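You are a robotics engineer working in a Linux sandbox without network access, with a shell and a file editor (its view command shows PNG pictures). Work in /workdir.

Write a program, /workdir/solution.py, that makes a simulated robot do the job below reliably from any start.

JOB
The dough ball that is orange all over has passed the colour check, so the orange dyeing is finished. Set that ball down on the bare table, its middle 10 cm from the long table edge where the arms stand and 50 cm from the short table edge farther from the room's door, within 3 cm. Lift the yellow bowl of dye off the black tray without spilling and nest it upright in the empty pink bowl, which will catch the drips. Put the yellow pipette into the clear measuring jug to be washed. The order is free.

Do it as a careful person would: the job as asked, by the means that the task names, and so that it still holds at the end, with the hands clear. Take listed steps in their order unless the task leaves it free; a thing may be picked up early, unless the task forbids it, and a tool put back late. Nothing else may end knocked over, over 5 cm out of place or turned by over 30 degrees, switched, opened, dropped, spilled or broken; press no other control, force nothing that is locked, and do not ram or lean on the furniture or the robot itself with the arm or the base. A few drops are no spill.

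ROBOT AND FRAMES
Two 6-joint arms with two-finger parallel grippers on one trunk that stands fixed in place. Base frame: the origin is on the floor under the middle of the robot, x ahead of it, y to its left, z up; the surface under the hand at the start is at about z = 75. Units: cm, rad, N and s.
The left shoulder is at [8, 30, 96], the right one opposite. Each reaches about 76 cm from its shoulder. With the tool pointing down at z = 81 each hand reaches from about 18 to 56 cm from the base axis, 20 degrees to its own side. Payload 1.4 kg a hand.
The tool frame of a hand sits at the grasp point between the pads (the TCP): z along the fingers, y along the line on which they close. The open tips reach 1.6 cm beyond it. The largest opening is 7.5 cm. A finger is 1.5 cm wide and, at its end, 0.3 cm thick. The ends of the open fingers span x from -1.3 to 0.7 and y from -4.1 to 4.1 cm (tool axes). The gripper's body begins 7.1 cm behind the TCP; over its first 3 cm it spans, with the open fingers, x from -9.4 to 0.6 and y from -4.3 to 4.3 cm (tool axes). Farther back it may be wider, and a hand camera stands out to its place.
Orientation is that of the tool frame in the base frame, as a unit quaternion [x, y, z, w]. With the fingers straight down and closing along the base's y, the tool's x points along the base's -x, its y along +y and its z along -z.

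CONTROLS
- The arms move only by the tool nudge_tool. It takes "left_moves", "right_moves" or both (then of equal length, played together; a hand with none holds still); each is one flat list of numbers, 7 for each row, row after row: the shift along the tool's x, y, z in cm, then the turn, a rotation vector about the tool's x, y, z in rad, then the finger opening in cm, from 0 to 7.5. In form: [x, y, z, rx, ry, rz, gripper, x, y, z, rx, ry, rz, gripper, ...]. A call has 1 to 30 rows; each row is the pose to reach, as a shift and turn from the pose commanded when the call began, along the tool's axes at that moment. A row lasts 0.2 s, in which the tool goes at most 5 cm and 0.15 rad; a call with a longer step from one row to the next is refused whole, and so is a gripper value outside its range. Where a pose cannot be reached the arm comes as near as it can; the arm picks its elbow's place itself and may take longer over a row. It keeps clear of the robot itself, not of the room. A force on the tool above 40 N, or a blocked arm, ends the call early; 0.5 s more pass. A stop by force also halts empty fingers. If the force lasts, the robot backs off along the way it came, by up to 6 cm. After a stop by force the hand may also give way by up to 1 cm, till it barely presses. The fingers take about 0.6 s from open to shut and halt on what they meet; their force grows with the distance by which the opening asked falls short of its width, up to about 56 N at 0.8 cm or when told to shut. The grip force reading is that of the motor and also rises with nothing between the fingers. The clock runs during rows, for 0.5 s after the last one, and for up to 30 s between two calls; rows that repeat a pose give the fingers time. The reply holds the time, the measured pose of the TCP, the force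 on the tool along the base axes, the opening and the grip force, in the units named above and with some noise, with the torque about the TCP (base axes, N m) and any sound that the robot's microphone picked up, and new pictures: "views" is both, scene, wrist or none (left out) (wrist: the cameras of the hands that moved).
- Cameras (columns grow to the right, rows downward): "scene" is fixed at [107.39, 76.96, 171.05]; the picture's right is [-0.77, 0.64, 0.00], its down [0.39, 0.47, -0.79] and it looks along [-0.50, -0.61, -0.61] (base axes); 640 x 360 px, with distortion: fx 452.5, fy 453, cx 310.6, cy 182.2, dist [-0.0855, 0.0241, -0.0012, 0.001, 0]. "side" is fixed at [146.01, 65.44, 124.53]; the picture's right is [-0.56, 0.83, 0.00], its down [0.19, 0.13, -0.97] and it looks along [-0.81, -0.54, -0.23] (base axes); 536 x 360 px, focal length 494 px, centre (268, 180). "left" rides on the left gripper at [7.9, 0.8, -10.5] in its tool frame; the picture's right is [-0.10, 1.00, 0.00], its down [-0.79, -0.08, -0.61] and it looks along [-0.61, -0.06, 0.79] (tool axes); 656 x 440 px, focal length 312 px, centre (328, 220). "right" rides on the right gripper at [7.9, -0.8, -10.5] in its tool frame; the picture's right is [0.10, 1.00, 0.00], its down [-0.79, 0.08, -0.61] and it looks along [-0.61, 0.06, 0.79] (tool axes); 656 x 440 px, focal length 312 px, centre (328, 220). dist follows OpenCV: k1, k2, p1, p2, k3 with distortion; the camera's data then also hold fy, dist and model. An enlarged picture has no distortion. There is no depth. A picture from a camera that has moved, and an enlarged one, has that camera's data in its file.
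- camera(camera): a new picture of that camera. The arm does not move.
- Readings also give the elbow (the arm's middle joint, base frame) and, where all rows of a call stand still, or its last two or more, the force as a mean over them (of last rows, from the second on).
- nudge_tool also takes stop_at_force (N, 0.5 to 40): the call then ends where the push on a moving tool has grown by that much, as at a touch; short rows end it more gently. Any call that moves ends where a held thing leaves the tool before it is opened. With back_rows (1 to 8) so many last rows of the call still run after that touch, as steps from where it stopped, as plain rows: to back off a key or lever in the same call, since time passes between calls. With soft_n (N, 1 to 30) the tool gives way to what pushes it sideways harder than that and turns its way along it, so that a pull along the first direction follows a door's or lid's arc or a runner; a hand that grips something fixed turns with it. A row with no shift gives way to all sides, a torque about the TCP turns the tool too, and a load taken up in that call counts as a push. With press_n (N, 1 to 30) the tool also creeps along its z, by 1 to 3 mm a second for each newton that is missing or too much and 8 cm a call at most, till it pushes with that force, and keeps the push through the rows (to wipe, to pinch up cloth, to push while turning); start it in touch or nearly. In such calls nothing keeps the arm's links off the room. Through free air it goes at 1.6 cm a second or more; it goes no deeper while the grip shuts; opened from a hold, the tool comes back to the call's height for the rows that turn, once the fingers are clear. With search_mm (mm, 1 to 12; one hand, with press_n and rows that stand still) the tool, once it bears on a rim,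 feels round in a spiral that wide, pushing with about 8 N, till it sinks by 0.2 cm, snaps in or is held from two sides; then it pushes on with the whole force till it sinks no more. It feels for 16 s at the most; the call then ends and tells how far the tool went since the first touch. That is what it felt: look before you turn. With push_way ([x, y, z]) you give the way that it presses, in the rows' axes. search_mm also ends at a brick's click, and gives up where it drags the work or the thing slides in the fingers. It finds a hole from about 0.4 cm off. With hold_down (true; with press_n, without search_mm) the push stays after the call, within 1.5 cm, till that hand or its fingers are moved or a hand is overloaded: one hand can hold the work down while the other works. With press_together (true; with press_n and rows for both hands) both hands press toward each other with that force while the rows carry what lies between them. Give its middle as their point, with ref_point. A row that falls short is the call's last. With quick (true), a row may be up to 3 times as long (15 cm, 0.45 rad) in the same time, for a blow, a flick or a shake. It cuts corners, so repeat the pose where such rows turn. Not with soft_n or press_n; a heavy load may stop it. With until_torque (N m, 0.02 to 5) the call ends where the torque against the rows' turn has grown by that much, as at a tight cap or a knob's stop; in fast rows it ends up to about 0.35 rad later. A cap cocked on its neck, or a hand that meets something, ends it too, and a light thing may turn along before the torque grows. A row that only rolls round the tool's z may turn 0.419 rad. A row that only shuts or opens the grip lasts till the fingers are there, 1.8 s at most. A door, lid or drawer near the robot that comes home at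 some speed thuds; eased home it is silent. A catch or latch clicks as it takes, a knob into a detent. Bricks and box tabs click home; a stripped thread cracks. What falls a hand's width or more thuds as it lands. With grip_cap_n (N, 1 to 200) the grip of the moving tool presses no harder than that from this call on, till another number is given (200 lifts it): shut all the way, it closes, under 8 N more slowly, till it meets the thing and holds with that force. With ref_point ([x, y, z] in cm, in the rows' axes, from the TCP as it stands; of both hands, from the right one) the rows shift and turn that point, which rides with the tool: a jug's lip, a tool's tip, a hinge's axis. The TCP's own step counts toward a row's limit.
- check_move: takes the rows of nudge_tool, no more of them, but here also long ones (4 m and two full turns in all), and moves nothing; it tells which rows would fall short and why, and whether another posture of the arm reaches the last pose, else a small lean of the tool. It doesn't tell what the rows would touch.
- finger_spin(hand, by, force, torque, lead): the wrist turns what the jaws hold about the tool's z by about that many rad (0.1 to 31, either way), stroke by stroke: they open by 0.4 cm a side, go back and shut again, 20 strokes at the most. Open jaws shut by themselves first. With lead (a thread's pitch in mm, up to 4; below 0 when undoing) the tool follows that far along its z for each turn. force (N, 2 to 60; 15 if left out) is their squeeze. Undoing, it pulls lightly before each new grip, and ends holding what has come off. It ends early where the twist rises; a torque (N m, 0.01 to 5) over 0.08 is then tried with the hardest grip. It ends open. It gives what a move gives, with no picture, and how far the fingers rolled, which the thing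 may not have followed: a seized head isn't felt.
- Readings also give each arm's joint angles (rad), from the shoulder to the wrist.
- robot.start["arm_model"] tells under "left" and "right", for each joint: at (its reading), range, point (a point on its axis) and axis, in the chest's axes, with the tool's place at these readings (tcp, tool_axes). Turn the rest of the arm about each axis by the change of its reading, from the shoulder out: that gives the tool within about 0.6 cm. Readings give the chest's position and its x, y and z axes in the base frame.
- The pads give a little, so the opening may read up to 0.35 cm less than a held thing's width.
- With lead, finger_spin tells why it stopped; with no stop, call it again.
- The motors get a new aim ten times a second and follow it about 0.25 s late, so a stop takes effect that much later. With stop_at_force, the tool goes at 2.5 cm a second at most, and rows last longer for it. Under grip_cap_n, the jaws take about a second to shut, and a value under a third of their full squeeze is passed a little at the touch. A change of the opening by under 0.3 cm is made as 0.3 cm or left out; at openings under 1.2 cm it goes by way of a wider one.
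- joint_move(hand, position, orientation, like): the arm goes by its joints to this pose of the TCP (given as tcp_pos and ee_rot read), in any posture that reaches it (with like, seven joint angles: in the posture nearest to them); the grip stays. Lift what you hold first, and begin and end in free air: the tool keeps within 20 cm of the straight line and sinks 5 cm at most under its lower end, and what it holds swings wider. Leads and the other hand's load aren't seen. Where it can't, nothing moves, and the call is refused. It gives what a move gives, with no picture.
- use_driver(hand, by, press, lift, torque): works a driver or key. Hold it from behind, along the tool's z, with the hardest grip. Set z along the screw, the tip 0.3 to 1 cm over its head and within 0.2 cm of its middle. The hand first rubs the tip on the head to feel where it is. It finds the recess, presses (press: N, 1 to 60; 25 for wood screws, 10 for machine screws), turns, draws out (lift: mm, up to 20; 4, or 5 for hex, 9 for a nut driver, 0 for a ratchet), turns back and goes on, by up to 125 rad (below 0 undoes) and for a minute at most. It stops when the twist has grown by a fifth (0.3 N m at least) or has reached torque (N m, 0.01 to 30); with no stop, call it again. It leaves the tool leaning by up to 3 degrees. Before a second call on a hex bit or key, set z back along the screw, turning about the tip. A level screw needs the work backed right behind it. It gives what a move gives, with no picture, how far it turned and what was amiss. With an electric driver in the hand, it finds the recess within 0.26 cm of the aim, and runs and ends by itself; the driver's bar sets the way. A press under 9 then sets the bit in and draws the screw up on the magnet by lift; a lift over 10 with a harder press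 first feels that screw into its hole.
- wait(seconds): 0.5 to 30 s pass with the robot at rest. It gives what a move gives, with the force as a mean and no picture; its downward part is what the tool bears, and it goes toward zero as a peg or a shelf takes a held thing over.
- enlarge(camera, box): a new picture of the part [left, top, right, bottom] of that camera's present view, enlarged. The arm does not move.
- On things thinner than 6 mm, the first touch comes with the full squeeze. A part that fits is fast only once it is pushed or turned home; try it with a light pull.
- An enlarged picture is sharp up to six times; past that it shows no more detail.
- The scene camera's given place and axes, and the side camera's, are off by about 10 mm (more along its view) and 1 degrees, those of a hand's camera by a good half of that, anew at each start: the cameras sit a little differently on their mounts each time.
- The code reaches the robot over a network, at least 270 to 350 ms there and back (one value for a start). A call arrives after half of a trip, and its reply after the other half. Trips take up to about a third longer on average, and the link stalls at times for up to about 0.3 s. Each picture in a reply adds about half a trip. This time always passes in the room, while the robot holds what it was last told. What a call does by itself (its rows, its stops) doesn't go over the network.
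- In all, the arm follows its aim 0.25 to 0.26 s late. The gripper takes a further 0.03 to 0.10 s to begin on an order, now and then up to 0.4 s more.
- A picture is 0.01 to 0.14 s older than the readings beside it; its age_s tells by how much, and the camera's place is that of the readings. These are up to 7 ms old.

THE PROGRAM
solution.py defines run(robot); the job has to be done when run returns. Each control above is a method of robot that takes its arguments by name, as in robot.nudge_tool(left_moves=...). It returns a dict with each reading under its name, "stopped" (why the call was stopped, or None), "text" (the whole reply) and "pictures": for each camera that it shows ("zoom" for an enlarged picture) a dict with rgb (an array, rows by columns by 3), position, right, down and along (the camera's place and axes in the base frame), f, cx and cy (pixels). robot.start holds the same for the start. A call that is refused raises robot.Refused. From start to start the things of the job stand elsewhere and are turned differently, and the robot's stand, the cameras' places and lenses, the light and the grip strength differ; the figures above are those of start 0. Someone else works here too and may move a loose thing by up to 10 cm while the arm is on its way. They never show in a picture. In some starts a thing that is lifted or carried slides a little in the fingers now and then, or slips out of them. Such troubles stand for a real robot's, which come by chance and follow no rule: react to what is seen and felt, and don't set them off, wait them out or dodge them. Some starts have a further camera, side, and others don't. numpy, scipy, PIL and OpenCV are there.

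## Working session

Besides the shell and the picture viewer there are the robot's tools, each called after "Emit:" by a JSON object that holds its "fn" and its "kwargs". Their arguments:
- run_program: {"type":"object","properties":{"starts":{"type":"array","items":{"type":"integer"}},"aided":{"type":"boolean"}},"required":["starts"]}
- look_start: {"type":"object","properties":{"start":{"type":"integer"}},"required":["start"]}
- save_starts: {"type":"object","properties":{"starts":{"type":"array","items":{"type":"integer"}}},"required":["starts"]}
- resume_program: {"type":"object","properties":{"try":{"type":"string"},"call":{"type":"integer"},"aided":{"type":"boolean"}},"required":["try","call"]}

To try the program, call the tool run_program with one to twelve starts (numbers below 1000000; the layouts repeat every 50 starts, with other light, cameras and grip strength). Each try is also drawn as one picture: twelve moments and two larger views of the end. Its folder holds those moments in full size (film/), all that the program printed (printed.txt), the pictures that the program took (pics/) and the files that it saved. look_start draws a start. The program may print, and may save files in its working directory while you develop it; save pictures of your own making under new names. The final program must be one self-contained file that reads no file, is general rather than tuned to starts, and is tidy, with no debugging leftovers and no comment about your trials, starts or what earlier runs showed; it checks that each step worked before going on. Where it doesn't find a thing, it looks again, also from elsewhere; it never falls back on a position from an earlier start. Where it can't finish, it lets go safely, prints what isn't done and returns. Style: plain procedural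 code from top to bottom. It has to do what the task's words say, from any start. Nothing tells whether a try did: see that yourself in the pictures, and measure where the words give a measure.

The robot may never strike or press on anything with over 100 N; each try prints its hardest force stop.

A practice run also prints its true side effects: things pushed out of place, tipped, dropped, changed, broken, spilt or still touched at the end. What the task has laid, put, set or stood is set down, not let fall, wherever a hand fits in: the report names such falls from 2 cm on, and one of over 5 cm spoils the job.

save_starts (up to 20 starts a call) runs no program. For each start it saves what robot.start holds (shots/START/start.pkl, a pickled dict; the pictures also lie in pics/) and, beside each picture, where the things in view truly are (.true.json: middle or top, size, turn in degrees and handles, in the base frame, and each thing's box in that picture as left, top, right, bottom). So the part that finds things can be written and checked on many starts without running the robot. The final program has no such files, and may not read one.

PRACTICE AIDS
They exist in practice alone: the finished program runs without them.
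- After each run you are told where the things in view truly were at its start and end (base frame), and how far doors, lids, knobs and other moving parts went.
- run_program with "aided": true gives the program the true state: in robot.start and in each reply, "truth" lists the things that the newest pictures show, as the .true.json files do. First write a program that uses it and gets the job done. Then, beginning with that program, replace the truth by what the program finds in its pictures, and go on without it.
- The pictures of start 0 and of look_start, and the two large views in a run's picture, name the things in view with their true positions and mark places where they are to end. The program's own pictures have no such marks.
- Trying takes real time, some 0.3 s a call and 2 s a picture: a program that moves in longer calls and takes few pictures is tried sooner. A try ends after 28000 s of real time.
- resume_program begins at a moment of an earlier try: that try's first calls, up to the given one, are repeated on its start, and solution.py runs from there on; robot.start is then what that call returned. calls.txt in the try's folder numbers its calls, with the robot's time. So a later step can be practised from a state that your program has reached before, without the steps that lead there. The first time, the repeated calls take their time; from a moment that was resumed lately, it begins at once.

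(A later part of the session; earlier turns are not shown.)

Emit:
{"fn": "run_program", "kwargs": {"starts": [7,13,14,15,16,18,19,22,25,26,34,2], "aided": true}}

```text
start 7: the program ran to its end; ended at 438 s after 148 calls; force stops 0; side effects: none; picture: runs/012_start7/film.png
truly, at the start (base frame, cm): all-orange dough ball middle [68.0, 20.0, 77.7], turned 90.0 degrees; craft table middle [107.0, 20.0, 37.5], turned 90.0 degrees; plastic bowl middle [71.0, 9.0, 78.0], turned 90.0 degrees; plastic bowl middle [51.1, 36.1, 77.7], turned 87.0 degrees; yellow pipette middle [53.3, -3.6, 75.5], turned -88.0 degrees; measuring jug middle [70.5, -20.0, 82.2], turned 0.0 degrees; scrap of dried leaf middle [55.8, 18.2, 75.2], turned 90.0 degrees; dark dried chickpea middle [56.3, 9.8, 75.3], turned 90.0 degrees; dark dried chickpea middle [55.1, 7.9, 75.4], turned 90.0 degrees; steel mixing bowl middle [62.0, -54.0, 80.2], turned 90.0 degrees; orange-dotted dough ball middle [75.5, 22.0, 77.4], turned 90.0 degrees; lid middle [52.5, 67.0, 86.1], turned 98.0 degrees; dye bottle middle [52.5, 67.0, 80.8], turned 98.0 degrees; orange-flecked dough ball middle [77.5, 13.2, 77.4], turned 90.0 degrees; split dough ball middle [82.1, 28.1, 77.4], turned 90.0 degrees; kitchen scale middle [82.0, -34.5, 75.9], turned 94.0 degrees
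truly, at the end (base frame, cm): all-orange dough ball middle [55.6, -21.7, 77.4], turned 76.0 degrees; craft table middle [107.0, 20.0, 37.5], turned 90.0 degrees; plastic bowl middle [50.4, 35.8, 79.6], turned 82.0 degrees; plastic bowl middle [50.4, 35.8, 77.7], turned 90.0 degrees; yellow pipette middle [72.4, -19.5, 82.6], turned -176.0 degrees; measuring jug middle [70.5, -20.0, 82.2], turned 0.0 degrees; lid middle [52.5, 67.0, 86.1], turned 98.0 degrees; steel mixing bowl middle [62.0, -54.0, 80.2], turned 90.0 degrees; dye bottle middle [52.5, 67.0, 80.8], turned 98.0 degrees; scrap of dried leaf middle [55.8, 18.2, 75.2], turned 90.0 degrees
truly, parts that move: yellow pipette bulb slides from 0 (shut) to 6 (open) mm: -0 at the start, -0 to -0 on the way, -0 at the end; kitchen scale tare button slides from 0 (shut) to 2 (open) mm: -0 at the start, -0 to -0 on the way, -0 at the end; red-stained pipette bulb slides from 0 (shut) to 6 (open) mm: -0 at the start, -0 to -0 on the way, -0 at the end
All three steps are done.

start 13: the program ran to its end; ended at 394 s after 133 calls; force stops 0; side effects: none; picture: runs/012_start13/film.png
truly, at the start (base frame, cm): all-orange dough ball middle [63.0, 20.0, 77.7], turned 90.0 degrees; craft table middle [102.0, 20.0, 37.5], turned 90.0 degrees; plastic bowl middle [66.0, 9.0, 78.0], turned 90.0 degrees; plastic bowl middle [45.5, 27.2, 77.7], turned -106.0 degrees; yellow pipette middle [44.0, 9.9, 75.5], turned -46.0 degrees; measuring jug middle [65.5, -20.0, 82.2], turned 0.0 degrees; scrap of dried leaf middle [50.8, 18.2, 75.2], turned 90.0 degrees; dark dried chickpea middle [51.3, 9.8, 75.3], turned 90.0 degrees; dark dried chickpea middle [50.1, 7.9, 75.4], turned 90.0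 degrees; yellow pipette bulb middle [48.0, 6.3, 75.7], slid to -0.0 (shut 0.0, open 0.6); steel mixing bowl middle [57.0, -54.0, 80.2], turned 90.0 degrees; orange-dotted dough ball middle [70.5, 22.0, 77.4], turned 90.0 degrees; dark dried chickpea middle [59.4, -4.1, 75.4], turned 90.0 degrees; lid middle [47.5, 67.0, 86.1], turned 98.0 degrees; orange-flecked dough ball middle [72.5, 13.2, 77.4], turned 90.0 degrees; split dough ball middle [77.1, 28.1, 77.4], turned 90.0 degrees
truly, at the end (base frame, cm): all-orange dough ball middle [50.0, -21.3, 77.4], turned 39.0 degrees; craft table middle [102.0, 20.0, 37.5], turned 90.0 degrees; plastic bowl middle [45.3, 27.3, 79.6], turned 86.0 degrees; plastic bowl middle [45.3, 27.2, 77.7], turned -106.0 degrees; yellow pipette middle [65.8, -19.8, 82.0], turned -177.0 degrees; measuring jug middle [65.5, -20.0, 82.2], turned 0.0 degrees; lid middle [47.5, 67.0, 86.1], turned 98.0 degrees; steel mixing bowl middle [57.0, -54.0, 80.2], turned 90.0 degrees; scrap of dried leaf middle [50.8, 18.2, 75.2], turned 90.0 degrees; dye bottle middle [47.5, 67.0, 80.8], turned 98.0 degrees; lid middle [48.7, 73.8, 86.1], turned 80.0 degrees; dark dried chickpea middle [50.1, 7.9, 75.4], turned 90.0 degrees; dye bottle middle [48.7, 73.8, 80.8], turned 80.0 degrees
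truly, parts that move: yellow pipette bulb slides from 0 (shut) to 6 (open) mm: -0 at the start, -0 to -0 on the way, -0 at the end; kitchen scale tare button slides from 0 (shut) to 2 (open) mm: -0 at the start, -0 to -0 on the way, -0 at the end
All three steps are done.

start 14: the program ran to its end; ended at 396 s after 130 calls; force stops 0; side effects: none; picture: runs/012_start14/film.png
truly, at the start (base frame, cm): all-orange dough ball middle [58.0, 20.0, 77.7], turned 90.0 degrees; craft table middle [97.0, 20.0, 37.5], turned 90.0 degrees; plastic bowl middle [61.0, 9.0, 78.0], turned 90.0 degrees; plastic bowl middle [39.9, 38.9, 77.7], turned -88.0 degrees; yellow pipette middle [40.6, -7.0, 75.5], turned -121.0 degrees; measuring jug middle [60.5, -20.0, 82.2], turned 0.0 degrees; scrap of dried leaf middle [45.8, 18.2, 75.2], turned 90.0 degrees; yellow pipette bulb middle [38.2, -11.8, 75.7], slid to -0.0 (shut 0.0, open 0.6); dark dried chickpea middle [46.3, 9.8, 75.3], turned 90.0 degrees; dark dried chickpea middle [45.1, 7.9, 75.4], turned 90.0 degrees; steel mixing bowl middle [52.0, -54.0, 80.2], turned 90.0 degrees; orange-dotted dough ball middle [65.5, 22.0, 77.4], turned 90.0 degrees; dark dried chickpea middle [54.4, -4.1, 75.4], turned 90.0 degrees; split dough ball middle [72.1, 28.1, 77.4], turned 90.0 degrees; orange-flecked dough ball middle [67.5, 13.2, 77.4], turned 90.0 degrees; kitchen scale middle [72.0, -34.5, 75.9], turned 94.0 degrees
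truly, at the end (base frame, cm): all-orange dough ball middle [45.7, -21.7, 77.4], turned 60.0 degrees; craft table middle [97.0, 20.0, 37.5], turned 90.0 degrees; plastic bowl middle [40.2, 39.5, 79.3], turned 99.0 degrees; plastic bowl middle [40.2, 39.5, 77.7], turned -81.0 degrees; yellow pipette middle [60.9, -19.5, 82.1], turned -173.0 degrees; measuring jug middle [60.5, -20.0, 82.2], turned 0.0 degrees; steel mixing bowl middle [52.0, -54.0, 80.2], turned 90.0 degrees; lid middle [42.5, 67.0, 86.1], turned 98.0 degrees; scrap of dried leaf middle [45.8, 18.2, 75.2], turned 90.0 degrees; dye bottle middle [42.5, 67.0, 80.8], turned 98.0 degrees; lid middle [43.7, 73.8, 86.1], turned 80.0 degrees; dark dried chickpea middle [46.3, 9.8, 75.3], turned 90.0 degrees; dark dried chickpea middle [45.1, 7.9, 75.4], turned 90.0 degrees; dye bottle middle [43.7, 73.8, 80.8], turned 80.0 degrees; orange-dotted dough ball middle [65.5, 22.0, 77.4], turned 90.0 degrees
truly, parts that move: yellow pipette bulb slides from 0 (shut) to 6 (open) mm: -0 at the start, -0 to -0 on the way, -0 at the end; red-stained pipette bulb slides from 0 (shut) to 6 (open) mm: -0 at the start, -0 to -0 on the way, -0 at the end; kitchen scale tare button slides from 0 (shut) to 2 (open) mm: -0 at the start, -0 to -0 on the way, -0 at the end
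All three steps are done.

start 15: the program ran to its end; ended at 349 s after 115 calls; force stops 0; side effects: spilled 6 ml or g; something was spilt; picture: runs/012_start15/film.png
truly, at the start (base frame, cm): all-orange dough ball middle [63.0, 25.0, 77.7], turned 90.0 degrees; craft table middle [102.0, 25.0, 37.5], turned 90.0 degrees; plastic bowl middle [66.0, 14.0, 78.0], turned 90.0 degrees; plastic bowl middle [44.6, 35.3, 77.7], turned 179.0 degrees; yellow pipette middle [42.1, 13.8, 75.5], turned 107.0 degrees; measuring jug middle [65.5, -15.0, 82.2], turned 0.0 degrees; yellow pipette bulb middle [40.2, 18.9, 75.7], slid to -0.0 (shut 0.0, open 0.6); scrap of dried leaf middle [50.8, 23.2, 75.2], turned 90.0 degrees; dark dried chickpea middle [51.3, 14.8, 75.3], turned 90.0 degrees; dark dried chickpea middle [50.1, 12.9, 75.4], turned 90.0 degrees; steel mixing bowl middle [57.0, -49.0, 80.2], turned 90.0 degrees; orange-dotted dough ball middle [70.5, 27.0, 77.4], turned 90.0 degrees; orange-flecked dough ball middle [72.5, 18.2, 77.4], turned 90.0 degrees; dark dried chickpea middle [59.4, 0.9, 75.4], turned 90.0 degrees; split dough ball middle [77.1, 33.1, 77.4], turned 90.0 degrees; kitchen scale middle [77.0, -29.5, 75.9], turned 94.0 degrees
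truly, at the end (base frame, cm): all-orange dough ball middle [50.8, -16.6, 77.4], turned 60.0 degrees; craft table middle [102.0, 25.0, 37.5], turned 90.0 degrees; plastic bowl middle [44.6, 35.4, 79.5], turned 85.0 degrees; plastic bowl middle [44.6, 35.4, 77.7], turned 180.0 degrees; yellow pipette middle [65.9, -14.0, 82.2], turned -160.0 degrees; measuring jug middle [65.5, -15.0, 82.2], turned 0.0 degrees; steel mixing bowl middle [57.0, -49.0, 80.2], turned 90.0 degrees; scrap of dried leaf middle [50.8, 23.2, 75.2], turned 90.0 degrees; lid middle [47.5, 72.0, 86.1], turned 98.0 degrees; dark dried chickpea middle [50.1, 12.9, 75.4], turned 90.0 degrees; dye bottle middle [47.5, 72.0, 80.8], turned 98.0 degrees
truly, parts that move: yellow pipette bulb slides from 0 (shut) to 6 (open) mm: -0 at the start, -0 to -0 on the way, -0 at the end; kitchen scale tare button slides from 0 (shut) to 2 (open) mm: -0 at the start, -0 to -0 on the way, -0 at the end
All three steps are done.

start 16: the program ran to its end; ended at 404 s after 136 calls; force stops 0; side effects: none; picture: runs/012_start16/film.png
truly, at the start (base frame, cm): all-orange dough ball middle [58.0, 20.0, 77.7], turned 90.0 degrees; craft table middle [97.0, 20.0, 37.5], turned 90.0 degrees; plastic bowl middle [61.0, 9.0, 78.0], turned 90.0 degrees; plastic bowl middle [42.0, 27.0, 77.7], turned 90.0 degrees; yellow pipette middle [36.8, 10.0, 75.5], turned 81.0 degrees; measuring jug middle [60.5, -20.0, 82.2], turned 0.0 degrees; scrap of dried leaf middle [45.8, 18.2, 75.2], turned 90.0 degrees; yellow pipette bulb middle [37.2, 15.3, 75.7], slid to -0.0 (shut 0.0, open 0.6); dark dried chickpea middle [46.3, 9.8, 75.3], turned 90.0 degrees; dark dried chickpea middle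 [45.1, 7.9, 75.4], turned 90.0 degrees; steel mixing bowl middle [52.0, -54.0, 80.2], turned 90.0 degrees; orange-dotted dough ball middle [65.5, 22.0, 77.4], turned 90.0 degrees; dark dried chickpea middle [54.4, -4.1, 75.4], turned 90.0 degrees; split dough ball middle [72.1, 28.1, 77.4], turned 90.0 degrees; orange-flecked dough ball middle [67.5, 13.2, 77.4], turned 90.0 degrees; kitchen scale middle [72.0, -34.5, 75.9], turned 94.0 degrees
truly, at the end (base frame, cm): all-orange dough ball middle [45.7, -22.1, 77.4], turned 75.0 degrees; craft table middle [97.0, 20.0, 37.5], turned 90.0 degrees; plastic bowl middle [42.0, 27.1, 79.5], turned 94.0 degrees; plastic bowl middle [42.0, 27.1, 77.7], turned 91.0 degrees; yellow pipette middle [60.2, -19.7, 81.7], turned -170.0 degrees; measuring jug middle [60.5, -20.0, 82.2], turned 0.0 degrees; steel mixing bowl middle [52.0, -54.0, 80.2], turned 90.0 degrees; lid middle [42.5, 67.0, 86.1], turned 98.0 degrees; scrap of dried leaf middle [45.8, 18.2, 75.2], turned 90.0 degrees; dye bottle middle [42.5, 67.0, 80.8], turned 98.0 degrees; lid middle [43.7, 73.8, 86.1], turned 80.0 degrees; dark dried chickpea middle [45.1, 7.9, 75.4], turned 90.0 degrees; dye bottle middle [43.7, 73.8, 80.8], turned 80.0 degrees; orange-dotted dough ball middle [65.5, 22.0, 77.4], turned 90.0 degrees
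truly, parts that move: yellow pipette bulb slides from 0 (shut) to 6 (open) mm: -0 at the start, -0 to -0 on the way, -0 at the end; kitchen scale tare button slides from 0 (shut) to 2 (open) mm: -0 at the start, -0 to -0 on the way, -0 at the end; red-stained pipette bulb slides from 0 (shut) to 6 (open) mm: -0 at the start, -0 to -0 on the way, -0 at the end
All three steps are done.

start 18: the program ran to its end; ended at 473 s after 160 calls; force stops 0; side effects: spilled 10 ml or g; something was spilt; picture: runs/012_start18/film.png
truly, at the start (base frame, cm): all-orange dough ball middle [68.0, 20.0, 77.7], turned 90.0 degrees; craft table middle [107.0, 20.0, 37.5], turned 90.0 degrees; plastic bowl middle [71.0, 9.0, 78.0], turned 90.0 degrees; plastic bowl middle [51.8, 26.4, 77.7], turned 83.0 degrees; yellow pipette middle [50.5, 10.7, 75.5], turned -77.0 degrees; measuring jug middle [70.5, -20.0, 82.2], turned 0.0 degrees; scrap of dried leaf middle [55.8, 18.2, 75.2], turned 90.0 degrees; dark dried chickpea middle [56.3, 9.8, 75.3], turned 90.0 degrees; dark dried chickpea middle [55.1, 7.9, 75.4], turned 90.0 degrees; yellow pipette bulb middle [52.1, 5.5, 75.7], slid to -0.0 (shut 0.0, open 0.6); steel mixing bowl middle [62.0, -54.0, 80.2], turned 90.0 degrees; dark dried chickpea middle [64.4, -4.1, 75.4], turned 90.0 degrees; orange-dotted dough ball middle [75.5, 22.0, 77.4], turned 90.0 degrees; lid middle [52.5, 67.0, 86.1], turned 98.0 degrees; dye bottle middle [52.5, 67.0, 80.8], turned 98.0 degrees; orange-flecked dough ball middle [77.5, 13.2, 77.4], turned 90.0 degrees
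truly, at the end (base frame, cm): all-orange dough ball middle [56.1, -21.8, 77.4], turned 75.0 degrees; craft table middle [107.0, 20.0, 37.5], turned 90.0 degrees; plastic bowl middle [51.5, 27.7, 79.3], turned 93.0 degrees; plastic bowl middle [51.5, 27.7, 77.7], turned 93.0 degrees; yellow pipette middle [72.3, -19.2, 82.6], turned -175.0 degrees; measuring jug middle [70.5, -20.0, 82.2], turned 0.0 degrees; lid middle [52.5, 67.0, 86.1], turned 98.0 degrees; steel mixing bowl middle [62.0, -54.0, 80.2], turned 90.0 degrees; dye bottle middle [52.5, 67.0, 80.8], turned 98.0 degrees; scrap of dried leaf middle [55.8, 18.2, 75.2], turned 90.0 degrees; lid middle [53.7, 73.8, 86.1], turned 80.0 degrees
truly, parts that move: yellow pipette bulb slides from 0 (shut) to 6 (open) mm: -0 at the start, -0 to -0 on the way, -0 at the end; kitchen scale tare button slides from 0 (shut) to 2 (open) mm: -0 at the start, -0 to -0 on the way, -0 at the end
All three steps are done.

start 19: the program ran to its end; ended at 407 s after 136 calls; force stops 0; side effects: none; picture: runs/012_start19/film.png
truly, at the start (base frame, cm): all-orange dough ball middle [58.0, 20.0, 77.7], turned 90.0 degrees; craft table middle [97.0, 20.0, 37.5], turned 90.0 degrees; plastic bowl middle [61.0, 9.0, 78.0], turned 90.0 degrees; plastic bowl middle [40.5, 28.0, 77.7], turned -23.0 degrees; yellow pipette middle [45.9, -8.7, 75.5], turned 105.0 degrees; measuring jug middle [60.5, -20.0, 82.2], turned 0.0 degrees; scrap of dried leaf middle [45.8, 18.2, 75.2], turned 90.0 degrees; dark dried chickpea middle [46.3, 9.8, 75.3], turned 90.0 degrees; dark dried chickpea middle [45.1, 7.9, 75.4], turned 90.0 degrees; steel mixing bowl middle [52.0, -54.0, 80.2], turned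 90.0 degrees; orange-dotted dough ball middle [65.5, 22.0, 77.4], turned 90.0 degrees; yellow pipette bulb middle [44.1, -3.6, 75.7], slid to -0.0 (shut 0.0, open 0.6); dark dried chickpea middle [54.4, -4.1, 75.4], turned 90.0 degrees; split dough ball middle [72.1, 28.1, 77.4], turned 90.0 degrees; orange-flecked dough ball middle [67.5, 13.2, 77.4], turned 90.0 degrees; kitchen scale middle [72.0, -34.5, 75.9], turned 94.0 degrees
truly, at the end (base frame, cm): all-orange dough ball middle [45.8, -22.2, 77.4], turned 60.0 degrees; craft table middle [97.0, 20.0, 37.5], turned 90.0 degrees; plastic bowl middle [39.7, 28.5, 79.6], turned 84.0 degrees; plastic bowl middle [39.7, 28.5, 77.7], turned -28.0 degrees; yellow pipette middle [60.3, -19.2, 81.8], turned -165.0 degrees; measuring jug middle [60.5, -20.0, 82.2], turned 0.0 degrees; steel mixing bowl middle [52.0, -54.0, 80.2], turned 90.0 degrees; lid middle [42.5, 67.0, 86.1], turned 98.0 degrees; scrap of dried leaf middle [45.8, 18.2, 75.2], turned 90.0 degrees; dye bottle middle [42.5, 67.0, 80.8], turned 98.0 degrees; lid middle [43.7, 73.8, 86.1], turned 80.0 degrees; dark dried chickpea middle [45.1, 7.9, 75.4], turned 90.0 degrees; dye bottle middle [43.7, 73.8, 80.8], turned 80.0 degrees; orange-dotted dough ball middle [65.5, 22.0, 77.4], turned 90.0 degrees
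truly, parts that move: yellow pipette bulb slides from 0 (shut) to 6 (open) mm: -0 at the start, -0 to -0 on the way, -0 at the end; kitchen scale tare button slides from 0 (shut) to 2 (open) mm: -0 at the start, -0 to -0 on the way, -0 at the end
All three steps are done.

start 22: the program ran to its end; ended at 389 s after 131 calls; force stops 0; side effects: none; picture: runs/012_start22/film.png
truly, at the start (base frame, cm): all-orange dough ball middle [68.0, 20.0, 77.7], turned 90.0 degrees; craft table middle [107.0, 20.0, 37.5], turned 90.0 degrees; plastic bowl middle [71.0, 9.0, 78.0], turned 90.0 degrees; plastic bowl middle [49.9, 29.7, 77.7], turned 1.0 degrees; yellow pipette middle [48.1, -7.5, 75.5], turned 105.0 degrees; measuring jug middle [70.5, -20.0, 82.2], turned 0.0 degrees; scrap of dried leaf middle [55.8, 18.2, 75.2], turned 90.0 degrees; dark dried chickpea middle [55.1, 7.9, 75.4], turned 90.0 degrees; yellow pipette bulb middle [46.4, -2.4, 75.7], slid to -0.0 (shut 0.0, open 0.6); steel mixing bowl middle [62.0, -54.0, 80.2], turned 90.0 degrees; orange-dotted dough ball middle [75.5, 22.0, 77.4], turned 90.0 degrees; orange-flecked dough ball middle [77.5, 13.2, 77.4], turned 90.0 degrees; split dough ball middle [82.1, 28.1, 77.4], turned 90.0 degrees; kitchen scale middle [82.0, -34.5, 75.9], turned 94.0 degrees
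truly, at the end (base frame, cm): all-orange dough ball middle [55.4, -21.7, 77.4], turned 70.0 degrees; craft table middle [107.0, 20.0, 37.5], turned 90.0 degrees; plastic bowl middle [50.5, 29.7, 79.3], turned 71.0 degrees; plastic bowl middle [50.5, 29.7, 77.7], turned -9.0 degrees; yellow pipette middle [71.7, -19.4, 82.4], turned -168.0 degrees; measuring jug middle [70.5, -20.0, 82.2], turned 0.0 degrees; steel mixing bowl middle [62.0, -54.0, 80.2], turned 90.0 degrees; dye bottle middle [52.5, 67.0, 80.8], turned 98.0 degrees; scrap of dried leaf middle [55.8, 18.2, 75.2], turned 90.0 degrees
truly, parts that move: yellow pipette bulb slides from 0 (shut) to 6 (open) mm: -0 at the start, -0 to -0 on the way, -0 at the end; kitchen scale tare button slides from 0 (shut) to 2 (open) mm: -0 at the start, -0 to -0 on the way, -0 at the end
All three steps are done.

start 25: the program ran to its end; ended at 410 s after 138 calls; force stops 0; side effects: none; picture: runs/012_start25/film.png
truly, at the start (base frame, cm): all-orange dough ball middle [68.0, 25.0, 77.7], turned 90.0 degrees; craft table middle [107.0, 25.0, 37.5], turned 90.0 degrees; plastic bowl middle [71.0, 14.0, 78.0], turned 90.0 degrees; plastic bowl middle [50.3, 34.5, 77.7], turned 113.0 degrees; yellow pipette middle [48.9, 3.2, 75.5], turned 134.0 degrees; measuring jug middle [70.5, -15.0, 82.2], turned 0.0 degrees; scrap of dried leaf middle [55.8, 23.2, 75.2], turned 90.0 degrees; yellow pipette bulb middle [44.9, 6.8, 75.7], slid to -0.0 (shut 0.0, open 0.6); steel mixing bowl middle [62.0, -49.0, 80.2], turned 90.0 degrees; orange-dotted dough ball middle [75.5, 27.0, 77.4], turned 90.0 degrees; dark dried chickpea middle [64.4, 0.9, 75.4], turned 90.0 degrees; orange-flecked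 dough ball middle [77.5, 18.2, 77.4], turned 90.0 degrees; lid middle [52.5, 72.0, 86.1], turned 98.0 degrees; split dough ball middle [82.1, 33.1, 77.4], turned 90.0 degrees; kitchen scale middle [82.0, -29.5, 75.9], turned 94.0 degrees; dye bottle middle [52.5, 72.0, 80.8], turned 98.0 degrees
truly, at the end (base frame, cm): all-orange dough ball middle [55.6, -16.6, 77.4], turned 44.0 degrees; craft table middle [107.0, 25.0, 37.5], turned 90.0 degrees; plastic bowl middle [49.1, 33.8, 79.6], turned 80.0 degrees; plastic bowl middle [49.1, 33.8, 77.7], turned 110.0 degrees; yellow pipette middle [71.9, -13.9, 82.5], turned -159.0 degrees; measuring jug middle [70.5, -15.0, 82.2], turned 0.0 degrees; steel mixing bowl middle [62.0, -49.0, 80.2], turned 90.0 degrees; scrap of dried leaf middle [55.8, 23.2, 75.2], turned 90.0 degrees; lid middle [52.5, 72.0, 86.1], turned 98.0 degrees; dark dried chickpea middle [55.1, 12.9, 75.4], turned 90.0 degrees; dye bottle middle [52.5, 72.0, 80.8], turned 98.0 degrees
truly, parts that move: yellow pipette bulb slides from 0 (shut) to 6 (open) mm: -0 at the start, -0 to -0 on the way, -0 at the end; kitchen scale tare button slides from 0 (shut) to 2 (open) mm: -0 at the start, -0 to -0 on the way, -0 at the end
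All three steps are done.

start 26: the program ran to its end; ended at 426 s after 136 calls; force stops 0; side effects: none; picture: runs/012_start26/film.png
truly, at the start (base frame, cm): all-orange dough ball middle [58.0, 25.0, 77.7], turned 90.0 degrees; craft table middle [97.0, 25.0, 37.5], turned 90.0 degrees; plastic bowl middle [61.0, 14.0, 78.0], turned 90.0 degrees; plastic bowl middle [39.7, 33.7, 77.7], turned 82.0 degrees; yellow pipette middle [41.4, -1.3, 75.5], turned 78.0 degrees; measuring jug middle [60.5, -15.0, 82.2], turned 0.0 degrees; scrap of dried leaf middle [45.8, 23.2, 75.2], turned 90.0 degrees; dark dried chickpea middle [46.3, 14.8, 75.3], turned 90.0 degrees; dark dried chickpea middle [45.1, 12.9, 75.4], turned 90.0 degrees; steel mixing bowl middle [52.0, -49.0, 80.2], turned 90.0 degrees; orange-dotted dough ball middle [65.5, 27.0, 77.4], turned 90.0 degrees; yellow pipette bulb middle [42.2, 4.1, 75.7], slid to -0.0 (shut 0.0, open 0.6); orange-flecked dough ball middle [67.5, 18.2, 77.4], turned 90.0 degrees; split dough ball middle [72.1, 33.1, 77.4], turned 90.0 degrees; kitchen scale middle [72.0, -29.5, 75.9], turned 94.0 degrees; dark dried chickpea middle [54.4, 0.9, 75.4], turned 90.0 degrees
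truly, at the end (base frame, cm): all-orange dough ball middle [45.4, -17.1, 77.4], turned 75.0 degrees; craft table middle [97.0, 25.0, 37.5], turned 90.0 degrees; plastic bowl middle [39.4, 33.7, 79.6], turned 90.0 degrees; plastic bowl middle [39.4, 33.7, 77.7], turned 78.0 degrees; yellow pipette middle [60.3, -14.1, 81.7], turned -163.0 degrees; measuring jug middle [60.6, -14.9, 82.2], turned -2.0 degrees; steel mixing bowl middle [52.0, -49.0, 80.2], turned 90.0 degrees; scrap of dried leaf middle [45.8, 23.2, 75.2], turned 90.0 degrees; lid middle [42.5, 72.0, 86.1], turned 98.0 degrees; dark dried chickpea middle [45.1, 12.9, 75.4], turned 90.0 degrees; dye bottle middle [42.5, 72.0, 80.8], turned 98.0 degrees; orange-dotted dough ball middle [65.5, 27.0, 77.4], turned 90.0 degrees
truly, parts that move: yellow pipette bulb slides from 0 (shut) to 6 (open) mm: -0 at the start, -0 to -0 on the way, -0 at the end; kitchen scale tare button slides from 0 (shut) to 2 (open) mm: -0 at the start, -0 to -0 on the way, -0 at the end
All three steps are done.

start 34: the program ran to its end; ended at 409 s after 133 calls; force stops 0; side effects: something was spilt; picture: runs/012_start34/film.png
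truly, at the start (base frame, cm): all-orange dough ball middle [68.0, 25.0, 77.7], turned 90.0 degrees; craft table middle [107.0, 25.0, 37.5], turned 90.0 degrees; plastic bowl middle [71.0, 14.0, 78.0], turned 90.0 degrees; plastic bowl middle [50.5, 35.3, 77.7], turned 62.0 degrees; yellow pipette middle [51.6, 7.4, 75.5], turned -108.0 degrees; measuring jug middle [70.5, -15.0, 82.2], turned 0.0 degrees; scrap of dried leaf middle [55.8, 23.2, 75.2], turned 90.0 degrees; steel mixing bowl middle [62.0, -49.0, 80.2], turned 90.0 degrees; yellow pipette bulb middle [50.3, 2.1, 75.7], slid to -0.0 (shut 0.0, open 0.6); orange-dotted dough ball middle [75.5, 27.0, 77.4], turned 90.0 degrees; orange-flecked dough ball middle [77.5, 18.2, 77.4], turned 90.0 degrees; split dough ball middle [82.1, 33.1, 77.4], turned 90.0 degrees; kitchen scale middle [82.0, -29.5, 75.9], turned 94.0 degrees; blue-patched dough ball middle [82.2, 19.9, 77.5], turned 90.0 degrees
truly, at the end (base frame, cm): all-orange dough ball middle [55.7, -16.7, 77.4], turned 61.0 degrees; craft table middle [107.0, 25.0, 37.5], turned 90.0 degrees; plastic bowl middle [50.2, 35.0, 79.3], turned 106.0 degrees; plastic bowl middle [50.2, 35.0, 77.7], turned 86.0 degrees; yellow pipette middle [73.0, -14.6, 82.7], turned 166.0 degrees; measuring jug middle [70.5, -15.0, 82.2], turned 0.0 degrees; steel mixing bowl middle [62.0, -49.0, 80.2], turned 90.0 degrees; scrap of dried leaf middle [55.8, 23.2, 75.2], turned 90.0 degrees; dark dried chickpea middle [55.1, 12.9, 75.4], turned 90.0 degrees; dye bottle middle [52.5, 72.0, 80.8], turned 98.0 degrees
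truly, parts that move: yellow pipette bulb slides from 0 (shut) to 6 (open) mm: -0 at the start, -0 to -0 on the way, -0 at the end; kitchen scale tare button slides from 0 (shut) to 2 (open) mm: -0 at the start, -0 to -0 on the way, -0 at the end
All three steps are done.

start 2: the program ran to its end; ended at 395 s after 131 calls; force stops 0; side effects: none; picture: runs/012_start2/film.png
truly, at the start (base frame, cm): all-orange dough ball middle [58.0, 25.0, 77.7], turned 90.0 degrees; craft table middle [97.0, 25.0, 37.5], turned 90.0 degrees; plastic bowl middle [61.0, 14.0, 78.0], turned 90.0 degrees; plastic bowl middle [41.1, 37.3, 77.7], turned 86.0 degrees; yellow pipette middle [40.0, 6.6, 75.5], turned 88.0 degrees; measuring jug middle [60.5, -15.0, 82.2], turned 0.0 degrees; scrap of dried leaf middle [45.8, 23.2, 75.2], turned 90.0 degrees; dark dried chickpea middle [46.3, 14.8, 75.3], turned 90.0 degrees; yellow pipette bulb middle [39.8, 12.0, 75.7], slid to -0.0 (shut 0.0, open 0.6); dark dried chickpea middle [45.1, 12.9, 75.4], turned 90.0 degrees; steel mixing bowl middle [52.0, -49.0, 80.2], turned 90.0 degrees; orange-dotted dough ball middle [65.5, 27.0, 77.4], turned 90.0 degrees; orange-flecked dough ball middle [67.5, 18.2, 77.4], turned 90.0 degrees; split dough ball middle [72.1, 33.1, 77.4], turned 90.0 degrees; kitchen scale middle [72.0, -29.5, 75.9], turned 94.0 degrees; dark dried chickpea middle [54.4, 0.9, 75.4], turned 90.0 degrees
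truly, at the end (base frame, cm): all-orange dough ball middle [45.6, -16.5, 77.4], turned 89.0 degrees; craft table middle [97.0, 25.0, 37.5], turned 90.0 degrees; plastic bowl middle [41.2, 37.7, 79.6], turned 95.0 degrees; plastic bowl middle [41.3, 37.7, 77.7], turned 87.0 degrees; yellow pipette middle [60.8, -14.0, 82.1], turned -159.0 degrees; measuring jug middle [60.5, -15.0, 82.2], turned 0.0 degrees; steel mixing bowl middle [52.0, -49.0, 80.2], turned 90.0 degrees; scrap of dried leaf middle [45.8, 23.2, 75.2], turned 90.0 degrees; lid middle [42.5, 72.0, 86.1], turned 98.0 degrees; dark dried chickpea middle [46.3, 14.8, 75.3], turned 90.0 degrees; dark dried chickpea middle [45.1, 12.9, 75.4], turned 90.0 degrees; dye bottle middle [42.5, 72.0, 80.8], turned 98.0 degrees; orange-dotted dough ball middle [65.5, 27.0, 77.4], turned 90.0 degrees
truly, parts that move: yellow pipette bulb slides from 0 (shut) to 6 (open) mm: -0 at the start, -0 to -0 on the way, -0 at the end; kitchen scale tare button slides from 0 (shut) to 2 (open) mm: -0 at the start, -0 to -0 on the way, -0 at the end
All three steps are done.
```

```bash
cd /workdir; python3 tools/summ.py 012; for s in 15 18 34; do echo == $s; sed -n '/PLAN_BOWL/,/BOWL_DONE/p' runs/012_start$s/log.txt | cut -c1-170 | sed 's/handle_bowl>//'; done
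```

```text
012_start13 target[0.5 0.2] wash:- rela:l5.04 wash:r ball:l0.03 bowl:l1.73 | err jug0.7 yel0.6 pin0.4 bal0.6 pip0.4 | settle 0.27 tilt 1.0 pink moved [0. 0.] yz 79.6
012_start14 target[0.3 0.1] wash:- rela:r5.44 wash:r ball:l0.86 bowl:l1.85 | err jug0.7 yel0.3 pin0.4 bal0.4 pip0.3 | settle 0.25 tilt 9.0 pink moved [0.3 0.6] yz 79.3
012_start15 target[0.2 0.2] wash:r ball:l0.65 bowl:l1.73 | err jug0.4 yel1.1 pin0.3 bal0.4 pip0.4 | settle 0.29 tilt 2.0 pink moved [0. 0.] yz 79.5
012_start16 target[0.4 0. ] wash:- rela:l5.35 wash:r ball:l0.49 bowl:l1.97 | err jug0.8 yel0.4 pin0.5 bal0.5 pip0.3 | settle 0.70 tilt 1.0 pink moved [0. 0.] yz 79.5
012_start18 target[0.3 0.2] wash:- rela:r4.15 wash:r ball:l-0.8 ball:r1.67 bowl:l1.27 | err jug0.6 yel0.9 pin0.5 bal0.5 pip0.6 | settle 0.56 tilt 5.0 pink moved [-0.3  1.3] yz 79.3
012_start19 target[ 0.1 -0.2] wash:- rela:r5.39 wash:r ball:l0.19 bowl:l1.85 | err jug0.6 yel0.4 pin0.2 bal0.4 pip0.4 | settle 0.77 tilt 12.0 pink moved [-0.8  0.5] yz 79.6
012_start2 target[0.4 0.3] wash:- rela:l5.47 wash:r ball:l1.02 bowl:l1.97 | err jug0.9 yel0.3 pin0.3 bal0.5 pip0.6 | settle 0.27 tilt 2.0 pink moved [0.2 0.2] yz 79.6
012_start22 target[0.2 0.1] wash:r ball:l-0.55 ball:r1.67 bowl:l1.48 | err jug0.4 yel0.5 pin0.5 bal0.5 pip0.4 | settle 0.27 tilt 9.0 pink moved [0.6 0. ] yz 79.3
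012_start25 target[0.3 0.4] wash:- rela:l5.37 wash:r ball:l0.17 bowl:l1.48 | err jug0.4 yel1.0 pin0.4 bal0.6 pip0.4 | settle 0.29 tilt 1.0 pink moved [-1.1 -0.7] yz 79.6
012_start26 target[ 0.2 -0.1] wash:- rela:r5.46 wash:r ball:l0.57 bowl:l1.88 | err jug0.3 yel0.5 pin0.2 bal0.4 pip0.7 | settle 0.23 tilt 2.0 pink moved [-0.3  0. ] yz 79.6
012_start34 target[0.3 0.2] wash:- rela:l5.31 wash:r ball:l0.55 bowl:l1.48 | err jug0.5 yel0.4 pin0.4 bal0.4 pip0.4 | settle 0.29 tilt 3.0 pink moved [-0.2 -0.3] yz 79.3
012_start7 target[0.6 0.4] wash:- rela:r5.08 wash:r ball:l-0.26 ball:r1.67 bowl:l1.48 | err jug0.9 yel0.6 pin0.5 bal0.3 pip0.8 | settle 0.29 tilt 4.0 pink moved [-0.7 -0.3] yz 79.6
== 15
   PLAN_BOWL arm=left tcp=[61.2  17.47 80.27] score=1.73 place=[44.68 35.42 76.24] turn=0.0
83 263.2 l close_in>travel 24 [59.3 17.6 88.2] D48.1 t24 r-59 F [ 4 -1  2] gap 7.5 0.1  
84 None camera left close_in>see
   SEEN yellow middle=[65.8  13.77 75.36] cover=0.78 fill=0.9 score=0.7
85 267.6 l close_in>travel 9 [61.2 17.3 84. ] D48.4 t25 r-59 F [ 8 -2  0] gap 3.32 0.0  
         miss [ 0.4 -0.2  0.2] 0.7 sag [-0.2  0.1 -0.1]
86 None camera left close_in>see
   SEEN yellow middle=[65.26 13.19 75.52] cover=0.56 fill=0.83 score=0.46
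87 272.2 l settle>settle>move 14 [60.8 16.9 79.7] D47.9 t24 r-59 F [-2  0  1] gap 3.01 0.1  
         miss [-0.3  0.2 -0.2] 0.8 sag [-0. -0.  0.]
88 273.9 l settle>settle 4 [61.2 16.7 79.9] D48.0 t25 r-59 F [-8  2  1] gap 3.01 0.1  
         settled [ 0.12 -0.07  0.04] 0.3 at [61.08 16.66 80.4 ]
89 277.7 l grip>set_fingers 8 [61.2 16.6 80. ] D48.0 t25 r-59 F [-6  2  0] gap 0.42 21.9  
      TRUE yellow [65.4 13.2 78.2] 79.0 2
90 279.3 l grip>set_fingers 4 [61.2 16.6 80. ] D48.0 t25 r-59 F [-6  2  1] gap 0.42 21.6  
91 282.3 l lift_bowl>move 11 [60.9 16.8 81.4] D48.3 t24 r-59 F [ 2  0 -4] gap 0.42 20.9  
      TRUE yellow [64.9 13.4 79.4] 79.0 2
         miss [-0.4  0.2 -0.5] 1.2 sag [ 0.9 -0.3  1.5]
92 None camera left look_past_bowl
   SEE pink False
   HELD [ 2.07 -3.77  6.13] foot [64.64 12.96 76.72]
   PLAN_NESTING frame
93 290.3 l nest_bowl>travel 30 [48.  30.9 87.3] D36.6 t23 r-44 F [ 5  0 -2] gap 0.36 16.9  
      TRUE yellow [52.1 27.3 85.3] 84.0 1
94 294.7 l nest_bowl>travel 18 [40.9 38.8 88.2] D31.7 t24 r-30 F [ 4  1 -2] gap 0.27 13.5  
      TRUE yellow [45.2 35.1 85.8] 85.0 2
         miss [ 0.2 -0.2  0.9] 1.0 sag [ 0.8 -0.2  1. ]
95 296.6 l nest_bowl>settle>settle 5 [40.6 39.  87.4] D31.3 t24 r-30 F [0 0 0] gap 0.27 13.7  
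      TRUE yellow [44.9 35.4 85. ] 85.0 1
         settled [-0.07 -0.01  0.12] 0.4 at [40.63 39.22 88.  ]
96 None camera left nest_bowl>look_past_bowl
   SEEN pink middle=[44.87 35.35 74.74] cover=0.61 fill=0.99 score=0.6
   HELD [ 2.3  -3.75  6.8 ] foot [44.79 35.32 82.24]
97 300.7 l nest_bowl>move 12 [40.7 39.  84.5] D30.2 t24 r-30 F [ 1 -1  0] gap 0.27 13.7  
      TRUE yellow [44.9 35.3 82.1] 85.0 1
         miss [-0.1 -0.1  0.3] 0.2 sag [ 0.8 -0.2  1. ]
98 304.3 l nest_bowl>move 14 [40.4 39.  82. ] D29.2 t23 r-30 F [-2 -1  0] gap 0.27 13.9  
      TRUE yellow [44.7 35.4 79.5] 85.0 
         miss [-0.3 -0.1  0.2] 0.4 sag [ 0.8 -0.2  1. ]
99 305.5 l nest_bowl>relax 2 [40.3 39.  82. ] D29.1 t23 r-30 F [-2 -2  0] gap 0.27 13.6  
100 307.5 l nest_bowl>back_off>set_fingers 5 [40.4 39.1 82. ] D29.1 t23 r-30 F [0 0 0] gap 1.97 0.0  
101 310.5 l nest_bowl>back_off>move 11 [39.8 39.  84.9] D29.5 t24 r-29 F [ 1 -1 -2] gap 1.97 0.0  
102 313.3 l nest_bowl>back_off>rise>move 10 [39.7 39.  89.9] D32.0 t24 r-29 F [ 0  0 -3] gap 1.97 0.0  
103 318.0 l bowl_done>face>travel 19 [30.9 33.5 95.8] D33.6 t10 r-1 F [ 0  1 -1] gap 7.48 0.0  
104 None camera left bowl_done
   BOWL_DONE True
== 18
   PLAN_BOWL arm=left tcp=[66.72 13.49 80.18] score=1.27 place=[52.05 26.29 76.27] turn=0.0
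126 384.4 l close_in>travel 25 [63.4 14.2 87. ] D46.4 t41 r-42 F [-3  0  1] gap 7.49 0.1  
         miss [-0.1  0.2 -0.4] 0.8 sag [ 0.1 -0.   0.1]
127 None camera left close_in>see
   SEEN yellow middle=[70.88  8.75 75.65] cover=0.67 fill=0.92 score=0.61
128 388.2 l close_in>travel 10 [66.4 13.7 83.3] D47.9 t42 r-42 F [ 4 -2  1] gap 3.8 0.1  
         miss [ 0.3 -0.1  0.3] 0.7 sag [-0.   0.1 -0.1]
129 None camera left close_in>see
   SEEN yellow middle=[70.79  8.79 75.62] cover=0.56 fill=0.83 score=0.46
130 392.7 l settle>settle>move 14 [67.6 13.9 79.1] D48.7 t41 r-42 F [-8  2  1] gap 2.87 0.1  
         settled [ 0.07 -0.09  0.01] 0.4 at [67.43 13.18 80.18]
131 396.8 l grip>set_fingers 8 [67.7 14.  79.2] D48.8 t41 r-41 F [-4  2  1] gap 0.46 6.9  
      TRUE yellow [70.3  8.5 78.3] 81.0 5
132 398.6 l grip>set_fingers 4 [67.7 14.  79.2] D48.8 t41 r-41 F [-5  0  1] gap 0.46 7.0  
133 401.6 l lift_bowl>move 11 [67.2 14.2 80.1] D48.9 t40 r-41 F [ 3 -1 -5] gap 0.46 6.7  
      TRUE yellow [69.7  8.9 78.8] 81.0 3
         miss [-0.5  0.3 -1.2] 1.7 sag [ 0.9 -0.2  1.8]
134 None camera left look_past_bowl
   SEE pink False
   HELD [ 3.2  -3.59  5.42] foot [70.31  9.02 76.48]
   PLAN_NESTING frame
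135 409.5 l nest_bowl>travel 30 [53.1 26.6 86.3] D34.4 t40 r-32 F [ 5 -1 -2] gap 0.46 7.6  
      TRUE yellow [55.7 21.6 85.2] 82.0 3
136 413.0 l nest_bowl>travel 13 [48.4 30.8 86.8] D29.7 t41 r-27 F [ 4 -1 -2] gap 0.46 7.2  
      TRUE yellow [51.  25.9 85.8] 81.0 4
         miss [-0.3 -0.1  0.4] 0.6 sag [ 1.  -0.2  1.6]
137 414.7 l nest_bowl>settle>settle 4 [48.6 30.9 86.5] D29.6 t42 r-27 F [-1  0  2] gap 0.46 6.7  
      TRUE yellow [51.2 25.9 85.5] 81.0 5
         settled [-0.09 -0.04  0.1 ] 0.2 at [48.53 30.76 87.42]
138 None camera left nest_bowl>look_past_bowl
   SEEN pink middle=[52.16 26.17 74.83] cover=0.39 fill=1.0 score=0.39
   HELD [ 3.66 -3.61  4.43] foot [51.01 25.92 83.36]
   PLAN_NESTING frame
139 417.6 l nest_bowl>travel 5 [49.7 31.2 86.3] D30.6 t42 r-27 F [-4  0 -2] gap 0.46 7.5  
      TRUE yellow [52.3 26.2 85.3] 82.0 4
         miss [-0.1  0.   0.4] 0.2 sag [ 1.1 -0.2  1.3]
140 419.3 l nest_bowl>settle>settle 4 [49.9 31.1 85.8] D30.5 t42 r-27 F [ 0 -1 -1] gap 0.46 7.8  
      TRUE yellow [52.5 26.2 84.9] 82.0 5
         settled [ 0.12  0.02 -0.09] 0.2 at [49.8  31.02 86.78]
141 None camera left nest_bowl>look_past_bowl
   SEEN pink middle=[52.31 26.23 74.69] cover=0.33 fill=1.0 score=0.33
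   HELD [ 3.76 -3.53  4.12] foot [52.   26.2  82.83]
142 423.7 l nest_bowl>move 13 [50.  31.2 81.9] D29.6 t42 r-27 F [0 0 0] gap 0.46 7.0  
      TRUE yellow [52.6 26.2 81. ] 81.0 5
      TRUE pink [52.2 26.4 77.7] 81.0 
         miss [-0.2 -0.  -0.1] 0.3 sag [ 1.1 -0.2  1.3]
143 425.7 l nest_bowl>move 6 [50.2 31.2 81.4] D29.6 t42 r-27 F [-1  0  0] gap 0.46 7.6  
      TRUE yellow [52.8 26.3 80.5] 81.0 5
      TRUE pink [52.5 26.4 77.7] 82.0 
         miss [-0.   0.1  0.3] 0.2 sag [ 1.1 -0.2  1.3]
144 427.0 l nest_bowl>relax 2 [49.9 31.2 81.2] D29.6 t41 r-27 F [-2  1 -1] gap 0.46 7.3  
      TRUE yellow [52.5 26.4 80.3] 81.0 4
145 429.0 l nest_bowl>back_off>set_fingers 5 [50.3 31.1 81.5] D29.6 t42 r-26 F [ 0  0 -1] gap 1.98 0.1  
      TRUE yellow [52.8 27.  79.9] 84.0 2
      TRUE pink [52.7 27.1 77.7] 85.0 
146 432.1 l nest_bowl>back_off>move 11 [48.8 31.1 84.1] D28.9 t42 r-27 F [ 3  0 -2] gap 1.98 0.0  
      TRUE yellow [53.2 26.3 79.5] 87.0 3
      TRUE pink [53.2 26.3 77.9] 87.0 3
147 435.0 l nest_bowl>back_off>rise>move 10 [49.  31.1 89.2] D30.8 t42 r-26 F [ 0  0 -3] gap 1.98 0.1  
      TRUE yellow [51.5 27.7 79.3] 93.0 
      TRUE pink [51.5 27.7 77.7] 93.0 
148 440.4 l bowl_done>face>travel 22 [38.5 27.4 95.7] D39.4 t9 r4 F [-3  1 -1] gap 7.49 0.0  
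149 None camera left bowl_done
   BOWL_DONE True
== 34
   PLAN_BOWL arm=left tcp=[67.   18.13 80.07] score=1.48 place=[50.56 35.28 76.21] turn=0.0
102 324.7 l close_in>travel 26 [63.4 17.4 89.1] D44.7 t44 r-45 F [-3  0  1] gap 7.5 0.0  
103 None camera left close_in>see
   SEEN yellow middle=[71.01 13.89 75.54] cover=0.78 fill=0.9 score=0.7
104 329.4 l close_in>travel 10 [66.  17.7 85.3] D45.5 t46 r-44 F [ 6 -1  0] gap 3.0 0.1  
         miss [ 0.3 -0.3  0.5] 1.2 sag [-0.2  0.2 -0.2]
105 None camera left close_in>see
   SEEN yellow middle=[71.   13.7  75.61] cover=0.61 fill=0.8 score=0.49
106 334.2 l settle>settle>move 15 [67.2 18.2 81. ] D46.2 t45 r-44 F [-6  2  2] gap 3.0 0.1  
         settled [0.09 0.11 0.06] 0.3 at [67.38 17.96 80.24]
107 338.2 l grip>set_fingers 8 [67.3 18.3 81.1] D46.3 t45 r-44 F [-2  0  2] gap 0.48 8.5  
      TRUE yellow [70.4 13.7 78.1] 82.0 
108 339.9 l grip>set_fingers 4 [67.4 18.3 81.1] D46.3 t45 r-44 F [ 2 -2  2] gap 0.42 56.5  
109 343.0 l lift_bowl>move 11 [66.8 18.5 81.9] D46.4 t44 r-44 F [ 2 -1 -4] gap 0.42 57.1  
      TRUE yellow [69.8 14.1 78.5] 82.0 1
         miss [-0.5  0.3 -1.1] 1.7 sag [ 0.8 -0.2  1.6]
110 None camera left look_past_bowl
   SEE pink False
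   HELD [ 3.03 -3.93  5.22] foot [70.71 14.29 76.47]
   PLAN_NESTING frame
111 350.8 l nest_bowl>travel 30 [53.2 32.4 87.7] D33.3 t44 r-31 F [ 9  0 -3] gap 0.42 56.6  
      TRUE yellow [56.3 27.6 84.6] 83.0 1
112 355.1 l nest_bowl>travel 17 [46.3 39.5 88.8] D27.8 t46 r-22 F [ 4  1 -2] gap 0.42 57.0  
      TRUE yellow [49.6 34.5 85.8] 84.0 3
         miss [-0.3 -0.5  0.4] 0.9 sag [1.  0.1 1.4]
113 356.9 l nest_bowl>settle>settle 5 [46.3 40.1 88.3] D27.8 t46 r-21 F [-1  0  0] gap 0.42 56.7  
      TRUE yellow [49.6 35.1 85.3] 83.0 3
         settled [-0.26  0.07 -0.03] 0.4 at [46.52 39.48 87.31]
114 None camera left nest_bowl>look_past_bowl
   SEEN pink middle=[50.8  35.11 74.68] cover=0.39 fill=0.93 score=0.36
   HELD [ 3.03 -3.93  5.22] foot [50.26 35.36 82.74]
115 361.3 l nest_bowl>move 13 [46.6 39.6 84.8] D26.7 t46 r-22 F [0 0 1] gap 0.42 57.5  
      TRUE yellow [49.9 34.8 81.8] 84.0 3
         miss [-0.2 -0.   0.2] 0.7 sag [1.  0.1 1.4]
116 364.2 l nest_bowl>move 10 [46.7 39.5 83.2] D26.2 t46 r-22 F [0 1 0] gap 0.42 56.6  
      TRUE yellow [50.  34.8 80.3] 84.0 3
      TRUE pink [50.1 35.  77.7] 64.0 
         miss [-0.1 -0.1  0.2] 0.4 sag [1.  0.1 1.4]
117 365.4 l nest_bowl>relax 2 [46.4 39.6 83.1] D26.2 t46 r-21 F [ 1  0 -1] gap 0.42 57.3  
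      TRUE yellow [49.7 34.9 80.1] 84.0 2
      TRUE pink [49.7 35.  77.7] 63.0 
118 367.3 l nest_bowl>back_off>set_fingers 5 [46.7 39.5 83.3] D26.1 t46 r-22 F [ 0  1 -1] gap 2.02 0.0  
      TRUE yellow [49.8 35.4 79.9] 84.0 1
      TRUE pink [49.8 35.6 77.7] 64.0 
119 370.4 l nest_bowl>back_off>move 11 [45.6 39.6 86.1] D25.9 t47 r-21 F [ 4  1 -1] gap 2.02 0.0  
      TRUE yellow [50.2 35.  79.3] 106.0 1
      TRUE pink [50.3 35.  77.8] 86.0 1
120 373.3 l nest_bowl>back_off>rise>move 10 [45.6 39.5 91.1] D28.1 t47 r-21 F [ 0  0 -3] gap 2.02 0.1  
121 378.2 l bowl_done>face>travel 20 [37.1 33.8 96.2] D36.8 t15 r1 F [-3  0 -2] gap 7.5 0.0  
122 None camera left bowl_done
   BOWL_DONE True
```

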